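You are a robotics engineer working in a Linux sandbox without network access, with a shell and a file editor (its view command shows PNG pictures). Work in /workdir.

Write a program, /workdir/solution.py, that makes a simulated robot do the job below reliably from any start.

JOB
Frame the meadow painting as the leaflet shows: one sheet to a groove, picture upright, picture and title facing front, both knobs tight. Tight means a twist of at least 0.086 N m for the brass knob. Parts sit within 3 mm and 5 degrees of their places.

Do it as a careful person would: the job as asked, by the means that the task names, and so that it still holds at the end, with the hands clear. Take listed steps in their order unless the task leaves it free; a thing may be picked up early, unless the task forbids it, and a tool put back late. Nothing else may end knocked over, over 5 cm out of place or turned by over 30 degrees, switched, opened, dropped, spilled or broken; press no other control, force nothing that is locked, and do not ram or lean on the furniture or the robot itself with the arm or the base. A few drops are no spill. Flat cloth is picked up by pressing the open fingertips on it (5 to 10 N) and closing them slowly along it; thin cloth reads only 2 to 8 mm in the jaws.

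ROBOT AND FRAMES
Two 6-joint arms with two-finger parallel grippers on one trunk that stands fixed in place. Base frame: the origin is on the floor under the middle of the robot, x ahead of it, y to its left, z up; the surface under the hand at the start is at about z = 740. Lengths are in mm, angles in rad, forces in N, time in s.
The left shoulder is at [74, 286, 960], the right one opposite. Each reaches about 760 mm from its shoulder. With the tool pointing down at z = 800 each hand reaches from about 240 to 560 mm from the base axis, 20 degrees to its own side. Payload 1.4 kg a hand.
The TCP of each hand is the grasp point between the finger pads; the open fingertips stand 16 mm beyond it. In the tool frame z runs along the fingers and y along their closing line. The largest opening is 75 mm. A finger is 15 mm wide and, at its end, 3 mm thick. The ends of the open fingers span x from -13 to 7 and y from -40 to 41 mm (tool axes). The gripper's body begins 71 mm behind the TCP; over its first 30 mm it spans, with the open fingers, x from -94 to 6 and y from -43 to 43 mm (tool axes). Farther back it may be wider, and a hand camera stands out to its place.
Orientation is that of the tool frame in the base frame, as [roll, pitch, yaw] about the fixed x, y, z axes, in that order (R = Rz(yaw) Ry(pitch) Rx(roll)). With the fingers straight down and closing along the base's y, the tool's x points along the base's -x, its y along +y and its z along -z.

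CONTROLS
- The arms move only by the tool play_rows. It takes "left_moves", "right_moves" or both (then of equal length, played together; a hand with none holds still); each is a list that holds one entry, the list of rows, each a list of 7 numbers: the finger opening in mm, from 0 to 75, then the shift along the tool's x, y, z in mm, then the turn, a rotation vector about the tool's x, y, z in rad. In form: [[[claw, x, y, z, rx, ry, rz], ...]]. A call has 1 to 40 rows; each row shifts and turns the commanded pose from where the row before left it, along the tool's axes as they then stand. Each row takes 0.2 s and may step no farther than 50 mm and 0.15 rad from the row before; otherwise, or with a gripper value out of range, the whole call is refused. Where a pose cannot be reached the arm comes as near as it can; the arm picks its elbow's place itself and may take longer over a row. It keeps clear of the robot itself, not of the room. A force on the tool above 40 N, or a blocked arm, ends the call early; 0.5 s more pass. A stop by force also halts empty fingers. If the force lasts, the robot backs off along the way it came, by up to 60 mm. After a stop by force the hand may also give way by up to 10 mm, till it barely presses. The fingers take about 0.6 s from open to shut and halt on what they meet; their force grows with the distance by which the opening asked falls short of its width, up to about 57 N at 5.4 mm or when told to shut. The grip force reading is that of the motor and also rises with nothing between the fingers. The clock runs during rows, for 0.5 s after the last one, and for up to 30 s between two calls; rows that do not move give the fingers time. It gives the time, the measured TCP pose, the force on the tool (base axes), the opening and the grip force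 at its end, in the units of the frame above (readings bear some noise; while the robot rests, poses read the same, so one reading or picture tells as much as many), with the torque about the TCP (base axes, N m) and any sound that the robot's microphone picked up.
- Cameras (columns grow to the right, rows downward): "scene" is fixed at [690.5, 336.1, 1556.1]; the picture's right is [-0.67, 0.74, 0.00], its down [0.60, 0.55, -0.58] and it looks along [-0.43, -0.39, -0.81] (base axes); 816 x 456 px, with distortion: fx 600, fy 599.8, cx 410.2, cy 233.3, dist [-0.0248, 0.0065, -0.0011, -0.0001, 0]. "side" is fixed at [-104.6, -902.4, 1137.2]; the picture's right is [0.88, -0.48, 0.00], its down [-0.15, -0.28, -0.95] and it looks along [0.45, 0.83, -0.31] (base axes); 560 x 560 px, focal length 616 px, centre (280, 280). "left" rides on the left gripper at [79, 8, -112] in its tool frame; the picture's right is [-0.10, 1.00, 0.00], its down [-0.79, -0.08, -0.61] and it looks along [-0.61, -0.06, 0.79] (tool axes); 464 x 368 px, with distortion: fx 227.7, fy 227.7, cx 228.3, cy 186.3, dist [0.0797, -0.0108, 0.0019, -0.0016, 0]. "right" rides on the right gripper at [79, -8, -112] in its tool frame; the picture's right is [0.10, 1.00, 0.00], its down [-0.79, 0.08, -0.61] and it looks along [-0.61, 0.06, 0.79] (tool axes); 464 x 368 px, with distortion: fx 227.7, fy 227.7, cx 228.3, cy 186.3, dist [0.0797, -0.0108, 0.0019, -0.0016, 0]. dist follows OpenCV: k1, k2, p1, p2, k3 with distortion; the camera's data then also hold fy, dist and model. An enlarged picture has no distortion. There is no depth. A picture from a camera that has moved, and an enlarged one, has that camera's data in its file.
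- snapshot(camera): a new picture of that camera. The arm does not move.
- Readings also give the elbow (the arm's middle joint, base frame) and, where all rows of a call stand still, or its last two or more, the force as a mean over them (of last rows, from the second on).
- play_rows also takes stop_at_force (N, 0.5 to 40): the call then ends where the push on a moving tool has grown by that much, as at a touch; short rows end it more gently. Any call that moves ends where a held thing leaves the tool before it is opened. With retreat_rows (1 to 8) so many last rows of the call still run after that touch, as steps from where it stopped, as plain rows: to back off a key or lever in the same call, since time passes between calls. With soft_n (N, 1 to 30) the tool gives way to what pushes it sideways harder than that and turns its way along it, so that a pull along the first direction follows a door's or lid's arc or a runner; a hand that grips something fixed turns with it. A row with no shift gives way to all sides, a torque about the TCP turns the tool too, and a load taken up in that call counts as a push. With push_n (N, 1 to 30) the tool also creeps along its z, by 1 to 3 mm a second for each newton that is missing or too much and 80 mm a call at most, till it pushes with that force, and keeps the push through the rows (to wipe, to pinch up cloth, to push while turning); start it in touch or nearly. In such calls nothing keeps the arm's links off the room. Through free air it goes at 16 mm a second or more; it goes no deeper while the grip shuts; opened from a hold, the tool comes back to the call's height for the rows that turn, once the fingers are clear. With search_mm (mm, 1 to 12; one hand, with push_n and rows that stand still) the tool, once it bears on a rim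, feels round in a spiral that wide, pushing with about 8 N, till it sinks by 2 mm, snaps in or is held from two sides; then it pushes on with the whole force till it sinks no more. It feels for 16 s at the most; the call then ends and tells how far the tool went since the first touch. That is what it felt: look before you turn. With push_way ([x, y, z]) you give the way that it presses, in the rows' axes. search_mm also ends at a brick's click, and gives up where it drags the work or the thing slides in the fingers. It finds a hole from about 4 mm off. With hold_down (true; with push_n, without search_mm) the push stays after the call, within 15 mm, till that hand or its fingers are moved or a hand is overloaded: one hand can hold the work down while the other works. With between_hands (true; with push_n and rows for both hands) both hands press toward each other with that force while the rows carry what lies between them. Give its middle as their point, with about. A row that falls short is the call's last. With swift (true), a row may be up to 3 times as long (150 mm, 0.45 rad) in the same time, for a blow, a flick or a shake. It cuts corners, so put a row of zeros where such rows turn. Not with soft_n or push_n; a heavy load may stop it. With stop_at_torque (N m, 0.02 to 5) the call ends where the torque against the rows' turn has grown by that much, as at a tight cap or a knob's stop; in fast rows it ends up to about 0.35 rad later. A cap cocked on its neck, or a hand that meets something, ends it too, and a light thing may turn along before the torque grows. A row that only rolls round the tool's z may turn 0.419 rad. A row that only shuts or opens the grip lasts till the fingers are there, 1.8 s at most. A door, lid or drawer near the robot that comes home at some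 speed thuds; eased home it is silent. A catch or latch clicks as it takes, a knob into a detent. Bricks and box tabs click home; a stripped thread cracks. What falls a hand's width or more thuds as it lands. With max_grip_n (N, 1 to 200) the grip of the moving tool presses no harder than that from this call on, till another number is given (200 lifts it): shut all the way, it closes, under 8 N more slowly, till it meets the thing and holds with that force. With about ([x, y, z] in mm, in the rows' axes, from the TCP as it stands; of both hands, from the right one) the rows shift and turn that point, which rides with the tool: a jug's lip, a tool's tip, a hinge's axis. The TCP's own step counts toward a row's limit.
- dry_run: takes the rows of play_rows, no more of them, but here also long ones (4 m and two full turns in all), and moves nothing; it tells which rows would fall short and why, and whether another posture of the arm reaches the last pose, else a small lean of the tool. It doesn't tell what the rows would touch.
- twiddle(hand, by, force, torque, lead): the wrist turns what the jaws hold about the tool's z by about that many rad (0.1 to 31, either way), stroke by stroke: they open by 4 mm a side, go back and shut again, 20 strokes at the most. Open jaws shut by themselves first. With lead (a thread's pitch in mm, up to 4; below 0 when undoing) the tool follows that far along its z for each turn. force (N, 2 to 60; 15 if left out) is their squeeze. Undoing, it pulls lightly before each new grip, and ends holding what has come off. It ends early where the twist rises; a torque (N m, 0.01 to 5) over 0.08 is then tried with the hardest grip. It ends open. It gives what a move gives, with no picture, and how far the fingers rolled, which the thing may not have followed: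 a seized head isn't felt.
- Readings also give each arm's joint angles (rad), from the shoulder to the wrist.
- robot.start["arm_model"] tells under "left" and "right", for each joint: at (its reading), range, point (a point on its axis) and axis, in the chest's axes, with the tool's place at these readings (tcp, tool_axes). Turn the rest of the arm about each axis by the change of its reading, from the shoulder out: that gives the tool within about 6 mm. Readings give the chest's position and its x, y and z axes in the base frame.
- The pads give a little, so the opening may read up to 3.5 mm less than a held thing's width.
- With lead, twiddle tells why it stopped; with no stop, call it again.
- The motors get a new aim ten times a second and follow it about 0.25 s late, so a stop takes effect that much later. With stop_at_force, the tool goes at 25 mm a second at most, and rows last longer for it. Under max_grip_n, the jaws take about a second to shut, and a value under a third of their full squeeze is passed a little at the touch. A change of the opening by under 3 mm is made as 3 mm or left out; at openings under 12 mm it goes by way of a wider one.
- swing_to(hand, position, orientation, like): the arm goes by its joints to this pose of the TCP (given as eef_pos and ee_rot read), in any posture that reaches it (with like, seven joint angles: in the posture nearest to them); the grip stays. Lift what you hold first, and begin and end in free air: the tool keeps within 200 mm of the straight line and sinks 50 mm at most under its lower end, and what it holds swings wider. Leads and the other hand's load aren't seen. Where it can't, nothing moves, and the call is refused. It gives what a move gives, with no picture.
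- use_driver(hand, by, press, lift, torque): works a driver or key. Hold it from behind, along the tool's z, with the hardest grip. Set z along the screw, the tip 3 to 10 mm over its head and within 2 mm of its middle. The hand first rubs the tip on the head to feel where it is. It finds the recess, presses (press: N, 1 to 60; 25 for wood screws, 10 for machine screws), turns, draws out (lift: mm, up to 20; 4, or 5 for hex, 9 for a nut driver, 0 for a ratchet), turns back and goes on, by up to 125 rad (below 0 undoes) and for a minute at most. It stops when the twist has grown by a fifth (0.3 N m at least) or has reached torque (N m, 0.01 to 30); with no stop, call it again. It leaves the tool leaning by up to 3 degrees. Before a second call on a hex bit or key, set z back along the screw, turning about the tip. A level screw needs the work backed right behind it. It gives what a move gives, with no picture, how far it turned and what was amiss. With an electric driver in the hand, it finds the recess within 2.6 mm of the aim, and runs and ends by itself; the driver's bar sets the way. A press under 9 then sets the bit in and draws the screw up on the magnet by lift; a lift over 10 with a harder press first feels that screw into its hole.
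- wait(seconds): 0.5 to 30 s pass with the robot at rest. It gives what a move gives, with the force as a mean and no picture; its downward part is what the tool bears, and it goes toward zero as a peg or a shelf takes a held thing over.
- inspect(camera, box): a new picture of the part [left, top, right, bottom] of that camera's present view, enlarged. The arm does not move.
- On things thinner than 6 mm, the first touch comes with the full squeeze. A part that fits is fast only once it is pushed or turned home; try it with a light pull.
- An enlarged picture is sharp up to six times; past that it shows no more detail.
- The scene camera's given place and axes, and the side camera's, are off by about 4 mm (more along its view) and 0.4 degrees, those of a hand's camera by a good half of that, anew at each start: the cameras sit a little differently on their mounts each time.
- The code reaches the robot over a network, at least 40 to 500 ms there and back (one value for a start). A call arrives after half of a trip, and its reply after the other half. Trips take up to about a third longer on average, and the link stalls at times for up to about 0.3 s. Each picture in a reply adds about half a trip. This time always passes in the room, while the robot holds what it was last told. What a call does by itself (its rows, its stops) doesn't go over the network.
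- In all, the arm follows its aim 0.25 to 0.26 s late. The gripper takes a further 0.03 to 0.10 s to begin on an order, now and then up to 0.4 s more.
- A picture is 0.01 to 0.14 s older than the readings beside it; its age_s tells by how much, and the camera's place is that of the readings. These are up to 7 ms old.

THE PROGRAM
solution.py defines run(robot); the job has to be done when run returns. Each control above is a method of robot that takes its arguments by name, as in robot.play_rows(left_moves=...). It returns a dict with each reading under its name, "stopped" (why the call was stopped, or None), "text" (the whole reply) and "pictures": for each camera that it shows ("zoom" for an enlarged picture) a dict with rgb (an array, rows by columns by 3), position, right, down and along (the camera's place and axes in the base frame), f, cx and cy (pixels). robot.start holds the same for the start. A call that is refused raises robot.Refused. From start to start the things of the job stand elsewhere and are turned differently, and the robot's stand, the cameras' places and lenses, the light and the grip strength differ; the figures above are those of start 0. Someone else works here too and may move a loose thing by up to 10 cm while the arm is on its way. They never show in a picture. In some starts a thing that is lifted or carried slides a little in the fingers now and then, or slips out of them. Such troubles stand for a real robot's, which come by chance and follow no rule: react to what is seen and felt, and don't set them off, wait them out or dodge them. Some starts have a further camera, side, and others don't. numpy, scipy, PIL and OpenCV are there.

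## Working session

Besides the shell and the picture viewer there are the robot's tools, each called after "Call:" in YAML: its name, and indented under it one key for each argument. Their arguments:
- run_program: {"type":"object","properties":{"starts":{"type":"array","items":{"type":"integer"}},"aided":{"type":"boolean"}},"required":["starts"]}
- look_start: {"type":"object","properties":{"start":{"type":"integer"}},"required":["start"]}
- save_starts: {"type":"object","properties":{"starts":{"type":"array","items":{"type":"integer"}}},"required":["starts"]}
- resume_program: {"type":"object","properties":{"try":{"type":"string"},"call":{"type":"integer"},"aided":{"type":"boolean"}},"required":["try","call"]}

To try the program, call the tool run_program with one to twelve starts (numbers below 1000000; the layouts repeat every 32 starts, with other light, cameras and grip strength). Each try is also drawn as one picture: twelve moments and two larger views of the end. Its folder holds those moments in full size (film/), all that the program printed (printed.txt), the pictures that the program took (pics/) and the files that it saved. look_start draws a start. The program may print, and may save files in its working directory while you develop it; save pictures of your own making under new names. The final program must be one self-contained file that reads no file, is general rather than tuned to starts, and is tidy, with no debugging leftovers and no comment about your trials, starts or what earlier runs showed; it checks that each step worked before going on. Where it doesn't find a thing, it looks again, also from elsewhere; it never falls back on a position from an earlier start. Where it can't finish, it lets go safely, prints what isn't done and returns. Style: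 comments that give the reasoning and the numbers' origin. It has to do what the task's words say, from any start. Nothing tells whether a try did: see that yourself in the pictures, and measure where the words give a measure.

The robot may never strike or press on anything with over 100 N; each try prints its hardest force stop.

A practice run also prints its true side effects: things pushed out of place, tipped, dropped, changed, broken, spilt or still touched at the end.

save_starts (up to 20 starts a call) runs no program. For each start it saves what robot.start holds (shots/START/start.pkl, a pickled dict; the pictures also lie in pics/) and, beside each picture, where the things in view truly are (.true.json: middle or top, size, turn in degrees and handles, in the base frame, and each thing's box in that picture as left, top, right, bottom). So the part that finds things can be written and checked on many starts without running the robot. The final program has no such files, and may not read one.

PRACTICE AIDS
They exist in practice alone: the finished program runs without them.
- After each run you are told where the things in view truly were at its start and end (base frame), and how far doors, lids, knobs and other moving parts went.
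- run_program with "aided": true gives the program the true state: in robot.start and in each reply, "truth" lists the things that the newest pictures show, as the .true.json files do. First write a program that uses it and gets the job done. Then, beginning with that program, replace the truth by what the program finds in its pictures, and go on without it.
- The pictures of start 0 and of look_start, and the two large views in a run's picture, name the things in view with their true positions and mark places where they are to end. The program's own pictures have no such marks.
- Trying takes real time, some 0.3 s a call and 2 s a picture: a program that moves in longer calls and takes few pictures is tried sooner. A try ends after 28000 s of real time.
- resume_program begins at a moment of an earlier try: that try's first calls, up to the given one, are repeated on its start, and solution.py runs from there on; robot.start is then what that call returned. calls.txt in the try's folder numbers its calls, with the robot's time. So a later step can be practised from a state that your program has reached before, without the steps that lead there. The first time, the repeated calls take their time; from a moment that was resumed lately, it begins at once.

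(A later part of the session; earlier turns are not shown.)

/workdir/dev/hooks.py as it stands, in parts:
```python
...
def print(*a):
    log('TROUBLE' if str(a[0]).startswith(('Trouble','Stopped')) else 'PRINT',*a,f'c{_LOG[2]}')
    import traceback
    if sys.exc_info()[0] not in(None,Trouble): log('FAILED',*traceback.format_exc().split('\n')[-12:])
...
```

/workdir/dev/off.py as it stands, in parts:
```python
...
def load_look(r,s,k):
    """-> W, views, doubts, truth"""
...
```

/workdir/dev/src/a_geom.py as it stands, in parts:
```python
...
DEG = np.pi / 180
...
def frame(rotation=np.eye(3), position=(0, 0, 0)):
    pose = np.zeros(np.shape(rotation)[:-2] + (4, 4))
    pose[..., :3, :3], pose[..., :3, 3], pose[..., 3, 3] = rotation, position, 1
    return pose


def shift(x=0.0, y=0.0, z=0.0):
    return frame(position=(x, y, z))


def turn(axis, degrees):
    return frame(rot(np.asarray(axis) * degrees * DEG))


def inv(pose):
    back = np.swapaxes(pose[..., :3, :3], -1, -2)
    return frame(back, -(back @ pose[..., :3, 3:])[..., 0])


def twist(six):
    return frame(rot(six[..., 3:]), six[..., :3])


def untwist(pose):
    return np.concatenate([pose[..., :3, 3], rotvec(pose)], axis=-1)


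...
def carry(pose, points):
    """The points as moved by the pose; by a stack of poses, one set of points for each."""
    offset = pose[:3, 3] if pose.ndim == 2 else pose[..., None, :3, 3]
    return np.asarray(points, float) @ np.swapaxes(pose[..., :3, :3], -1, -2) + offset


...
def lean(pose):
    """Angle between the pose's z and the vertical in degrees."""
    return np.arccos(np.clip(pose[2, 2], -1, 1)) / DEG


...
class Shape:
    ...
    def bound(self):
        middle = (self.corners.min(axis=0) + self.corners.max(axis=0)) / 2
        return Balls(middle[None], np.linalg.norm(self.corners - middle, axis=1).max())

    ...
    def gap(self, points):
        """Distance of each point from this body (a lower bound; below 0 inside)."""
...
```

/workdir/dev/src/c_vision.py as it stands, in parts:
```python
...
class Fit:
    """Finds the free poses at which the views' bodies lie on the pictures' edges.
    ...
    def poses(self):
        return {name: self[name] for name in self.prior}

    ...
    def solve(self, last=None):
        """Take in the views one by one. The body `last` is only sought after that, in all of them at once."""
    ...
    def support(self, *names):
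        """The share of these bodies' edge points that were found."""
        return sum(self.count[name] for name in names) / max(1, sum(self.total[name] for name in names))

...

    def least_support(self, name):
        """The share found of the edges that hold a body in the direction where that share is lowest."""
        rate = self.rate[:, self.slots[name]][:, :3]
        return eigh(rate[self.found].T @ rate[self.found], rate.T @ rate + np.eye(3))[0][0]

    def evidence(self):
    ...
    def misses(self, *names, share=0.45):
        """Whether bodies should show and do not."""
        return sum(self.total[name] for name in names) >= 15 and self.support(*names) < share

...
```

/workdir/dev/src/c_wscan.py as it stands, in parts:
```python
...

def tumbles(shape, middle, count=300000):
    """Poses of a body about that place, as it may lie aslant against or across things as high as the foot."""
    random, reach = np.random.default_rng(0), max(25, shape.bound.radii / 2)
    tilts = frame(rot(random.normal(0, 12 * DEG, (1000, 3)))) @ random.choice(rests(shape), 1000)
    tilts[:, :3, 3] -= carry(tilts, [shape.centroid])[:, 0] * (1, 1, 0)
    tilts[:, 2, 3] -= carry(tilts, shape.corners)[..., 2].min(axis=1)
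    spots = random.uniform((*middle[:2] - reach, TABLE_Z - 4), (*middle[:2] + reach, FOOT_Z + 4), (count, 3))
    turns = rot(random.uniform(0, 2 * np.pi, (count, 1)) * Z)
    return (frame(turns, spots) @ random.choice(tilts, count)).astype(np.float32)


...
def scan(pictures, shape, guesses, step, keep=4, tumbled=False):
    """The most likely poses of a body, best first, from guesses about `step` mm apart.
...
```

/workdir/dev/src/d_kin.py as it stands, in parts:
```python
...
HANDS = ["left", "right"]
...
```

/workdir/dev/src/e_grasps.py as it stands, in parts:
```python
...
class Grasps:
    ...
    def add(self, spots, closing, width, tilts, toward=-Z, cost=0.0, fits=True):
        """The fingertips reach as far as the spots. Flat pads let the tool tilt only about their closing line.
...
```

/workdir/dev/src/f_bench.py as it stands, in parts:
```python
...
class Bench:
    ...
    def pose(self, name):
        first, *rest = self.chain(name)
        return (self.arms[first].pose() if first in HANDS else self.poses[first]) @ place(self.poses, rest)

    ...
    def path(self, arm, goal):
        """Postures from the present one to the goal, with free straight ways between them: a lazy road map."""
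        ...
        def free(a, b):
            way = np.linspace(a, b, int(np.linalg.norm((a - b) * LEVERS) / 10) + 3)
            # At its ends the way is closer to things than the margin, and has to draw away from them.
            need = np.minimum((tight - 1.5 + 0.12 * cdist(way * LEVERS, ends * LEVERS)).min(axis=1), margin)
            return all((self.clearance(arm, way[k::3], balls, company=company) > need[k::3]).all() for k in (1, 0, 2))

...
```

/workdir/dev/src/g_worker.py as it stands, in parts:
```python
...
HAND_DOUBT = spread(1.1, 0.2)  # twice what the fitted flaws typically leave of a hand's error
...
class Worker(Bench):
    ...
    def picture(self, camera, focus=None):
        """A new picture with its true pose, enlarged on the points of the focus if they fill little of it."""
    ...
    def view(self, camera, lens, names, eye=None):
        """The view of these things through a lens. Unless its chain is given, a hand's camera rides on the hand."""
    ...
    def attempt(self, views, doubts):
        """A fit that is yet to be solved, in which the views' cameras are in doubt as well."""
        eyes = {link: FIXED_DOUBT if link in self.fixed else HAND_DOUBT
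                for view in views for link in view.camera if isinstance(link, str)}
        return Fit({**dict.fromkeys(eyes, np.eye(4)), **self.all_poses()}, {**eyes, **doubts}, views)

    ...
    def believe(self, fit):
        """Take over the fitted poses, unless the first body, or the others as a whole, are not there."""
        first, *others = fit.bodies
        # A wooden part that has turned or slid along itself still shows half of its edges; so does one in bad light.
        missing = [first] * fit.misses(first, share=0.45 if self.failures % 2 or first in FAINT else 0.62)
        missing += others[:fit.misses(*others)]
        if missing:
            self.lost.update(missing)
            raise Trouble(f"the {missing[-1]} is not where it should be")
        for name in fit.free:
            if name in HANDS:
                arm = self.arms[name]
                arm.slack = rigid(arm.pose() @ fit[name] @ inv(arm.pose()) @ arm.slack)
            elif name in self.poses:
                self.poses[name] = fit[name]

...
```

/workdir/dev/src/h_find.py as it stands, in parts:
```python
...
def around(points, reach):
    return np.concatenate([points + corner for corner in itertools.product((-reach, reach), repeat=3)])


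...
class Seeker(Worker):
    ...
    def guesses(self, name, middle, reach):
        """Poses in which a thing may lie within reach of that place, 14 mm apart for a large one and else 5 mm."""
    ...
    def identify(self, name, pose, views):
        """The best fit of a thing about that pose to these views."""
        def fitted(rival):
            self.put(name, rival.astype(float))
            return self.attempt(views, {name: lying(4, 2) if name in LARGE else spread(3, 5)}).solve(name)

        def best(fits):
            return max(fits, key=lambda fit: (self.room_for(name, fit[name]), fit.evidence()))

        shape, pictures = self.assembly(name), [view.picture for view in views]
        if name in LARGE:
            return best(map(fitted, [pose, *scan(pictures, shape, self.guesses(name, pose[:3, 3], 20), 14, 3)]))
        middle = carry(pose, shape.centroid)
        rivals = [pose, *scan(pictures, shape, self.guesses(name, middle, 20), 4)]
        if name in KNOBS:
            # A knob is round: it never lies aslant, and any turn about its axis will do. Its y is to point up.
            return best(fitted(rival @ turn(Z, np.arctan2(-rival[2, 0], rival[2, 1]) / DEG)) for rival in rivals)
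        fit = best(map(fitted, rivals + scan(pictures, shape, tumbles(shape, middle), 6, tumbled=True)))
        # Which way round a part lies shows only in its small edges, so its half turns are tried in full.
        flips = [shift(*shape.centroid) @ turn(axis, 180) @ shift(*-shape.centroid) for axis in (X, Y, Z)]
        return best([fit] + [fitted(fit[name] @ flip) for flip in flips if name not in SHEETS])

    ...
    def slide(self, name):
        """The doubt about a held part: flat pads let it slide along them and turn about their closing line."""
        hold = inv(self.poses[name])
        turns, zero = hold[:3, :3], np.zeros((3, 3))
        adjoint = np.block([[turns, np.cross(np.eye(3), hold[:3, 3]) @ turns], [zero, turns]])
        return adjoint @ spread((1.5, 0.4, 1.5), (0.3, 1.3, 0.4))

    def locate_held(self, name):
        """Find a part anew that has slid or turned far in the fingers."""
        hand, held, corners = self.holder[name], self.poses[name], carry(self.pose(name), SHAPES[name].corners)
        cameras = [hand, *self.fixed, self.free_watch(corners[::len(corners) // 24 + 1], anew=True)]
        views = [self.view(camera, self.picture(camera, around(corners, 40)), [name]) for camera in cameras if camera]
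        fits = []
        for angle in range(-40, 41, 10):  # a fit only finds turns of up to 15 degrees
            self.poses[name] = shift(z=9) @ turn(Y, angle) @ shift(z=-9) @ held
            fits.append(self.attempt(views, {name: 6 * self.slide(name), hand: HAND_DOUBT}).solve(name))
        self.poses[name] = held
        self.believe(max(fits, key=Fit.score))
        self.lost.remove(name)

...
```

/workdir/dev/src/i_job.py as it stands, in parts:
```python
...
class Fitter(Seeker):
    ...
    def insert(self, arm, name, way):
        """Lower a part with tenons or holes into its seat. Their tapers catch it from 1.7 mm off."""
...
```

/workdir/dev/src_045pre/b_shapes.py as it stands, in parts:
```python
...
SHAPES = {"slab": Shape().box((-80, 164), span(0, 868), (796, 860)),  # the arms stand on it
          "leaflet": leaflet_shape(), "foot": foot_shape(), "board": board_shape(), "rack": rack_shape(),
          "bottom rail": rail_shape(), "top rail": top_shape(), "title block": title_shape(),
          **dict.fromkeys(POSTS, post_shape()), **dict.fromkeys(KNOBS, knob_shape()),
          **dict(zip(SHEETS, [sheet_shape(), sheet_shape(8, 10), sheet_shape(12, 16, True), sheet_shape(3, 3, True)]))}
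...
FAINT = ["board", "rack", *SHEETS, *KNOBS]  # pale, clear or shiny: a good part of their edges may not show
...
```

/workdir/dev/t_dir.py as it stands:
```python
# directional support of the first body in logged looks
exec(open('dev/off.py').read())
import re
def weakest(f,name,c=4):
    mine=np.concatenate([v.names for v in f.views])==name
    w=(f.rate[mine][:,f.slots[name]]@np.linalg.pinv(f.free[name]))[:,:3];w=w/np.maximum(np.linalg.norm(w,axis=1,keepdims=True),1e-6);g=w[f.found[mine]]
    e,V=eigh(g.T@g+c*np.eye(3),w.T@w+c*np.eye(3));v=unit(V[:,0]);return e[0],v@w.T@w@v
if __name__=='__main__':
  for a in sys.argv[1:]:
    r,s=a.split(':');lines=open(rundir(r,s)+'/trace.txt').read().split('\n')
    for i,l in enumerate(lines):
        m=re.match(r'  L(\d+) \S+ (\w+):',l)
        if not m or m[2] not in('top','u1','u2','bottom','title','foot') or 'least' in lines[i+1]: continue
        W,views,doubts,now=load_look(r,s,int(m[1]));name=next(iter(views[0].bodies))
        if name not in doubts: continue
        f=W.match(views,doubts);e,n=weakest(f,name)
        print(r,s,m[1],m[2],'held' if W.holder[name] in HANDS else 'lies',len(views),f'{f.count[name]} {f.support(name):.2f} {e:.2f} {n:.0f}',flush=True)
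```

```bash
cd /workdir && . dev/env && python - <<'E'
s=open('dev/t_dir.py').read()
s=s.replace("    mine=np.concatenate([v.names for v in f.views])==name\n","").replace("f.rate[mine]","f.rate").replace("f.found[mine]","f.found")
open('dev/t_dir.py','w').write(s)
E
(timeout 570 python dev/t_dir.py 045:15 045:37 045:49 045:10 045:7 045:45 045:34 045:40 043:2 043:16 043:18 > /tmp/dir1.txt 2>&1); wc -l /tmp/dir1.txt; sort -k9,9n /tmp/dir1.txt | head -48;  cat /tmp/logic_after.txt | cut -c1-170 | tail -n +5
```

```text
406 /tmp/dir1.txt
043 16 012 title lies 2 0 0.00 0.01 400
043 16 014 title lies 2 0 0.00 0.01 441
043 18 023 title lies 2 1 0.00 0.02 254
043 16 013 title lies 2 39 0.07 0.03 448
043 18 022 title lies 2 90 0.21 0.08 75
045 15 072 top held 4 303 0.58 0.09 107
045 15 059 top held 5 303 0.37 0.10 157
045 15 074 top held 6 511 0.63 0.10 137
045 15 058 top held 4 265 0.39 0.11 124
045 15 066 top held 3 312 0.64 0.12 80
045 15 071 top held 5 582 0.67 0.12 148
045 15 073 top held 5 408 0.62 0.12 122
043 18 026 foot lies 1 41 0.11 0.13 261
045 15 067 top held 4 409 0.66 0.13 89
043 16 016 title lies 2 214 0.64 0.14 38
045 15 065 top held 5 426 0.57 0.14 123
045 15 068 top held 5 487 0.65 0.14 103
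043 18 021 title lies 2 117 0.37 0.15 31
045 15 057 top held 3 224 0.48 0.15 77
045 15 062 top held 5 425 0.64 0.15 101
045 15 063 top held 3 245 0.58 0.16 69
045 15 064 top held 4 318 0.59 0.16 79
045 15 070 top held 4 404 0.64 0.16 95
043 18 018 title lies 2 206 0.43 0.17 30
043 18 024 title lies 2 213 0.57 0.17 53
045 15 060 top held 3 243 0.64 0.20 54
045 15 069 top held 3 361 0.75 0.20 57
045 15 061 top held 4 312 0.64 0.23 64
043 16 015 title lies 2 133 0.30 0.24 131
043 18 019 title lies 2 74 0.29 0.26 23
045 15 075 top lies 4 403 0.65 0.26 92
045 15 056 top lies 1 83 0.58 0.29 11
045 49 026 u1 held 2 145 0.80 0.35 18
043 18 020 title lies 2 171 0.70 0.37 22
043 18 014 foot lies 2 565 0.88 0.39 80
043 2 038 bottom lies 3 303 0.63 0.49 23
045 15 008 u1 held 3 289 0.84 0.49 13
043 18 027 foot lies 2 365 0.81 0.50 124
045 49 027 u1 held 2 162 0.77 0.51 33
045 10 026 bottom lies 1 259 0.94 0.52 13
045 10 034 bottom lies 3 297 0.53 0.52 197
045 45 031 bottom lies 3 383 0.75 0.52 19
045 7 100 title held 2 359 0.91 0.52 16
045 37 117 foot lies 1 19 0.76 0.53 44
045 15 009 u1 held 3 312 0.89 0.54 8
045 34 016 u2 held 4 474 0.90 0.54 41
045 10 104 title held 2 374 0.87 0.58 39
045 37 176 title held 3 395 0.85 0.58 45
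4 OK[] 32s calls 352 rows 2845 hand:l:u2 hand:r:bottom hand:l:backing hand:l:meadow hand:r:meadow hand:l:clear set_:r:title with:l with:r
5 OK[] 15s calls 331 rows 2567 hand:r:u2 hand:l:backing hand:l:meadow hand:r:meadow hand:l:clear with:l with:r
6 OK[] 15s calls 296 rows 2267 hand:l:backing with:l with:r
7 OK[] 20s calls 327 rows 2544 set_:l:bottom hand:l:backing hand:l:meadow set_:l:title with:l with:r
8 OK[] 22s calls 321 rows 2605 hand:r:u2 hand:l:meadow hand:r:meadow hand:l:clear with:l with:r
9 OK[] 19s calls 337 rows 2688 hand:l:u2 hand:l:backing hand:r:backing hand:l:meadow hand:r:meadow hand:r:clear with:l with:r
10 OK[] 20s calls 328 rows 2625 hand:r:bottom hand:l:backing hand:l:window set_:l:title with:l with:r
11 OK[] 23s calls 306 rows 2420 hand:l:backing hand:r:meadow set_:l:title with:l with:r
12 OK[] 15s calls 281 rows 2106 with:l with:r
13 OK[] 23s calls 312 rows 2486 hand:r:bottom hand:l:meadow hand:r:meadow with:l with:r
14 OK[] 21s calls 320 rows 2573 hand:l:u2 hand:l:backing hand:l:meadow hand:l:window with:l with:r
15 OK[] 22s calls 302 rows 2425 hand:l:window hand:r:window set_:l:title with:l with:r
16 OK[] 22s calls 310 rows 2441 hand:r:u2 hand:l:backing hand:r:backing with:l with:r
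```

```bash
cd /workdir && . dev/env && tail -3 /tmp/logic_after.txt | cut -c1-150; python - <<'E'
import sys
sys.path.insert(0,'dev');from sub import sub
sub('c_vision.py','''    def least_support(self, name):
        """The share found of the edges that hold a body in the direction where that share is lowest."""
        rate = self.rate[:, self.slots[name]][:, :3]
        return eigh(rate[self.found].T @ rate[self.found], rate.T @ rate + np.eye(3))[0][0]
''','''    def least_support(self, name, credit=0):
        """The share found of the edges that hold a body in the direction where that share is lowest.

        In each direction, so many points are credited as found beforehand.
        """
        ways = (self.rate[:, self.slots[name]] @ np.linalg.pinv(self.free[name]))[:, :3]
        ways = ways / (np.linalg.norm(ways, axis=1, keepdims=True) + 1e-6)
        found, sought = ways[self.found].T @ ways[self.found], ways.T @ ways
        return eigh(found + credit * np.eye(3), sought + (credit + 0.1) * np.eye(3))[0][0]
''')
sub('g_worker.py','''        # A wooden part that has turned or slid along itself still shows half of its edges; so does one in bad light.
        missing = [first] * fit.misses(first, share=0.45 if self.failures % 2 or first in FAINT else 0.62)
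        missing += others[:fit.misses(*others)]
''','''        # A wooden part that has turned still shows half of its edges; so does one in bad light.
        amiss = fit.misses(first, share=0.45 if self.failures % 2 or first in FAINT else 0.62)
        # One that has slid along itself shows all but its ends.
        missing = [first] * bool(amiss or first not in FAINT and fit.least_support(first, credit=4) < 0.33)
        missing += others[:fit.misses(*others)]
''')
sub('h_find.py','''        views = [self.view(camera, self.picture(camera, around(corners, 40)), [name]) for camera in cameras if camera]
        fits = []
        for angle in range(-40, 41, 10):  # a fit only finds turns of up to 15 degrees
            self.poses[name] = shift(z=9) @ turn(Y, angle) @ shift(z=-9) @ held
            fits.append(self.attempt(views, {name: 6 * self.slide(name), hand: HAND_DOUBT}).solve(name))
        self.poses[name] = held
        self.believe(max(fits, key=Fit.score))
''','''        views = [self.view(camera, self.picture(camera, around(corners, 60)), [name]) for camera in cameras if camera]
        # These are all the holds in which the pads, about 9 mm beyond the TCP, are still on the same faces.
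        moves = np.random.default_rng(0).uniform(-1, 1, (200000, 6)) * (150, 0, 150, 0, 60 * DEG, 0)
        holds = twist(moves) @ held
        holds = holds[SHAPES[name].gap(carry(inv(holds), [9 * Z]))[:, 0] < 8]
        tool, pictures, fits = self.arms[hand].pose(), [view.picture for view in views], []
        for rival in [tool @ held, *scan(pictures, SHAPES[name], tool @ holds, 5, 6, tumbled=True)]:
            self.poses[name] = twist(untwist(inv(tool) @ rival @ inv(held)) * (1, 0, 1, 0, 1, 0)) @ held
            fits.append(self.attempt(views, {name: 4 * self.slide(name), hand: HAND_DOUBT}).solve(name))
        self.poses[name] = held
        self.believe(max(fits, key=Fit.evidence))
''')
sub('c_wscan.py','''def tumbles(shape, middle, count=300000):
    """Poses of a body about that place, as it may lie aslant against or across things as high as the foot."""
    random, reach = np.random.default_rng(0), max(25, shape.bound.radii / 2)
''','''def tumbles(shape, pose, count=300000):
    """Poses of a body near this one: merely shifted, or aslant against or across things as high as the foot."""
    random, reach, middle = np.random.default_rng(0), max(25, shape.bound.radii / 2), carry(pose, shape.centroid)
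    sizes = np.r_[np.ptp(shape.corners, axis=0) / 4 + 2, [4 * DEG] * 3]
    shifted = pose @ twist(random.normal(0, sizes, (count // 10, 6)))
''')
sub('c_wscan.py','''    return (frame(turns, spots) @ random.choice(tilts, count)).astype(np.float32)''','''    return np.concatenate([shifted, frame(turns, spots) @ random.choice(tilts, count)], dtype=np.float32)''')
sub('h_find.py','''        middle = carry(pose, shape.centroid)
        rivals = [pose, *scan(pictures, shape, self.guesses(name, middle, 20), 4)]
''','''        rivals = [pose, *scan(pictures, shape, self.guesses(name, carry(pose, shape.centroid), 20), 4)]
''')
sub('h_find.py','tumbles(shape, middle)','tumbles(shape, pose)')
E
cat dev/t_id.py; cat > /tmp/t.py <<'E'
exec(open('dev/off.py').read())
name='top rail'
def tr(now): t=now[name][0];return t['centre'],t['tilt']
W,views,doubts,now=load_look('045',15,76);W.lost.add(name);t0=time.time()
f=W.identify(name,W.pose(name),views);print(carry(f[name],(0,0,10)).round(),lean(f[name]).round(),tr(now),f.support(name),f.least_support(name),time.time()-t0)
for k in (57,60,66,72):
    W,views,doubts,now=load_look('045',15,k);W.lost.add(name);t0=time.time();V={v.how[0]:v for v in views};W.fixed=[c for c in V if c not in HANDS]
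    W.free_watch=lambda *a,**k:'left';W.picture=lambda c,f=None:c;old=W.view
    seq=iter([views[0]]+[V[c] for c in W.fixed]+[V['left']]);W.view=lambda c,p,n:(lambda v:old(v.how[0],v.picture,n,v.how[2]))(next(seq))
    try: W.locate_held(name)
    except Trouble as e: print(e)
    print(k,carry(W.pose(name),(0,0,10)).round(),lean(W.pose(name)).round(),tr(now),time.time()-t0)
E
python /tmp/t.py
```

```text
16 OK[] 22s calls 310 rows 2441 hand:r:u2 hand:l:backing hand:r:backing with:l with:r
17 OK[] 37s calls 350 rows 2814 hand:l:u2 hand:r:bottom hand:l:backing hand:l:meadow hand:r:meadow hand:l:window hand:l:clear with:l with:r
18 OK[] 17s calls 321 rows 2535 set_:l:bottom hand:l:meadow set_:r:title with:l with:r
# t_id.py part nparts [filter] : rerun identify on the saved confirm looks
exec(open('dev/off.py').read())
import re
cases=[]
for f in sorted(glob.glob('/workdir/runs/0[4-9]*_start*/trace.txt')):
    L=open(f).read().split('\n');r,s=re.search(r'/(\d+)_start(\d+)',f).groups()
    for a,b in zip(L,L[1:]):
        m=re.match(r'  confirm (.*) (True|False) \[([^\]]*)\] -> \[([^\]]*)\] h(\S+) lean(\d+) truth \(\[([^\]]*)\], (\S+), (\d+)',a);n=re.match(r'  L(\d+) \S+ \w+:(\d+)/([\d.]+)',b)
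        if m and n and m[1] not in LARGE and float(n[3])>.45 and re.search(sys.argv[3] if len(sys.argv)>3 else '',f'{r}:{s}:{n[1]} {m[1]} {m[2]}'): cases.append((r,s,int(n[1]),m,n))
for r,s,k,m,n in cases[int(sys.argv[1])::int(sys.argv[2])]:
    W,views,doubts,now=load_look(r,s,k);name=m[1];v=np.array(m[3].split(),float);pose=twist(np.r_[v[:3],v[3:]*DEG]);old=W.pose(name)
    W.lost.add(name);t=time.time()
    if os.environ.get('EXPL'):
        for vw in views: W.explain(vw.picture)
    fit=W.identify(name,pose,views);P=fit[name];c=carry(P,(SHAPES[name].corners.min(0)+SHAPES[name].corners.max(0))/2)
    far=np.linalg.norm(c-np.array(m[7].split(','),float));d=min(apart(old,P@F)[1] for F in([np.eye(4),FLIP] if name.endswith('rail') else [np.eye(4)]))
    print(f'{r}:{s}:{k}',sh(name),m[2][0],n[3],'->',f'{fit.count[name]}/{fit.support(name):.2f} least{fit.least_support(name):.2f} room{int(W.room_for(name,P))} far{far:.0f} lean{lean(P):.0f}/{m[9]} dturn{d:.0f} {time.time()-t:.0f}s',flush=True)
[ 462. -111.  947.] 10.0 ([460.0, -105.0, 946.0], 10) 0.993485342019544 0.9717131111810076 2.598126173019409
57 [458. -69. 953.] 9.0 ([455.0, -65.0, 953.0], 9) 1.6980266571044922
60 [460. -68. 966.] 2.0 ([457.0, -64.0, 967.0], 1) 1.37013840675354
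66 [462. -95. 965.] 1.0 ([459.0, -91.0, 966.0], 1) 1.4350323677062988
72 [ 462. -111.  958.] 0.0 ([458.0, -107.0, 959.0], 1) 1.6933746337890625
```

```bash
cd /workdir && wc -l dev/src/*.py && awk 'length>120{print FILENAME": "FNR}' dev/src/*.py; cat /tmp/logic_after.txt | tail -25
```

```text
   253 dev/src/a_geom.py
   148 dev/src/b_shapes.py
   334 dev/src/c_vision.py
   109 dev/src/c_wscan.py
   164 dev/src/d_kin.py
   164 dev/src/e_grasps.py
   340 dev/src/f_bench.py
   324 dev/src/g_worker.py
   300 dev/src/h_find.py
   546 dev/src/i_job.py
    19 dev/src/z_run.py
  2701 total
0 OK[] 21s calls 302 rows 2284 hand:r:backing set_:r:title with:l with:r
1 OK[] 19s calls 318 rows 2540 hand:r:u2 hand:l:window set_:l:title with:l with:r
2 OK[] 23s calls 322 rows 2597 set_:r:bottom hand:l:backing set_:l:title with:l with:r
3 OK[] 29s calls 350 rows 2769 hand:r:u2 hand:l:backing hand:l:meadow hand:r:meadow hand:l:window hand:l:clear set_:r:title with:l with:r
4 OK[] 32s calls 352 rows 2845 hand:l:u2 hand:r:bottom hand:l:backing hand:l:meadow hand:r:meadow hand:l:clear set_:r:title with:l with:r
5 OK[] 15s calls 331 rows 2567 hand:r:u2 hand:l:backing hand:l:meadow hand:r:meadow hand:l:clear with:l with:r
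6 OK[] 15s calls 296 rows 2267 hand:l:backing with:l with:r
7 OK[] 20s calls 327 rows 2544 set_:l:bottom hand:l:backing hand:l:meadow set_:l:title with:l with:r
8 OK[] 22s calls 321 rows 2605 hand:r:u2 hand:l:meadow hand:r:meadow hand:l:clear with:l with:r
9 OK[] 19s calls 337 rows 2688 hand:l:u2 hand:l:backing hand:r:backing hand:l:meadow hand:r:meadow hand:r:clear with:l with:r
10 OK[] 20s calls 328 rows 2625 hand:r:bottom hand:l:backing hand:l:window set_:l:title with:l with:r
11 OK[] 23s calls 306 rows 2420 hand:l:backing hand:r:meadow set_:l:title with:l with:r
12 OK[] 15s calls 281 rows 2106 with:l with:r
13 OK[] 23s calls 312 rows 2486 hand:r:bottom hand:l:meadow hand:r:meadow with:l with:r
14 OK[] 21s calls 320 rows 2573 hand:l:u2 hand:l:backing hand:l:meadow hand:l:window with:l with:r
15 OK[] 22s calls 302 rows 2425 hand:l:window hand:r:window set_:l:title with:l with:r
16 OK[] 22s calls 310 rows 2441 hand:r:u2 hand:l:backing hand:r:backing with:l with:r
17 OK[] 37s calls 350 rows 2814 hand:l:u2 hand:r:bottom hand:l:backing hand:l:meadow hand:r:meadow hand:l:window hand:l:clear with:l with:r
18 OK[] 17s calls 321 rows 2535 set_:l:bottom hand:l:meadow set_:r:title with:l with:r
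19 OK[] 30s calls 323 rows 2521 hand:r:u2 hand:r:bottom hand:l:backing set_:r:title with:l with:r
```

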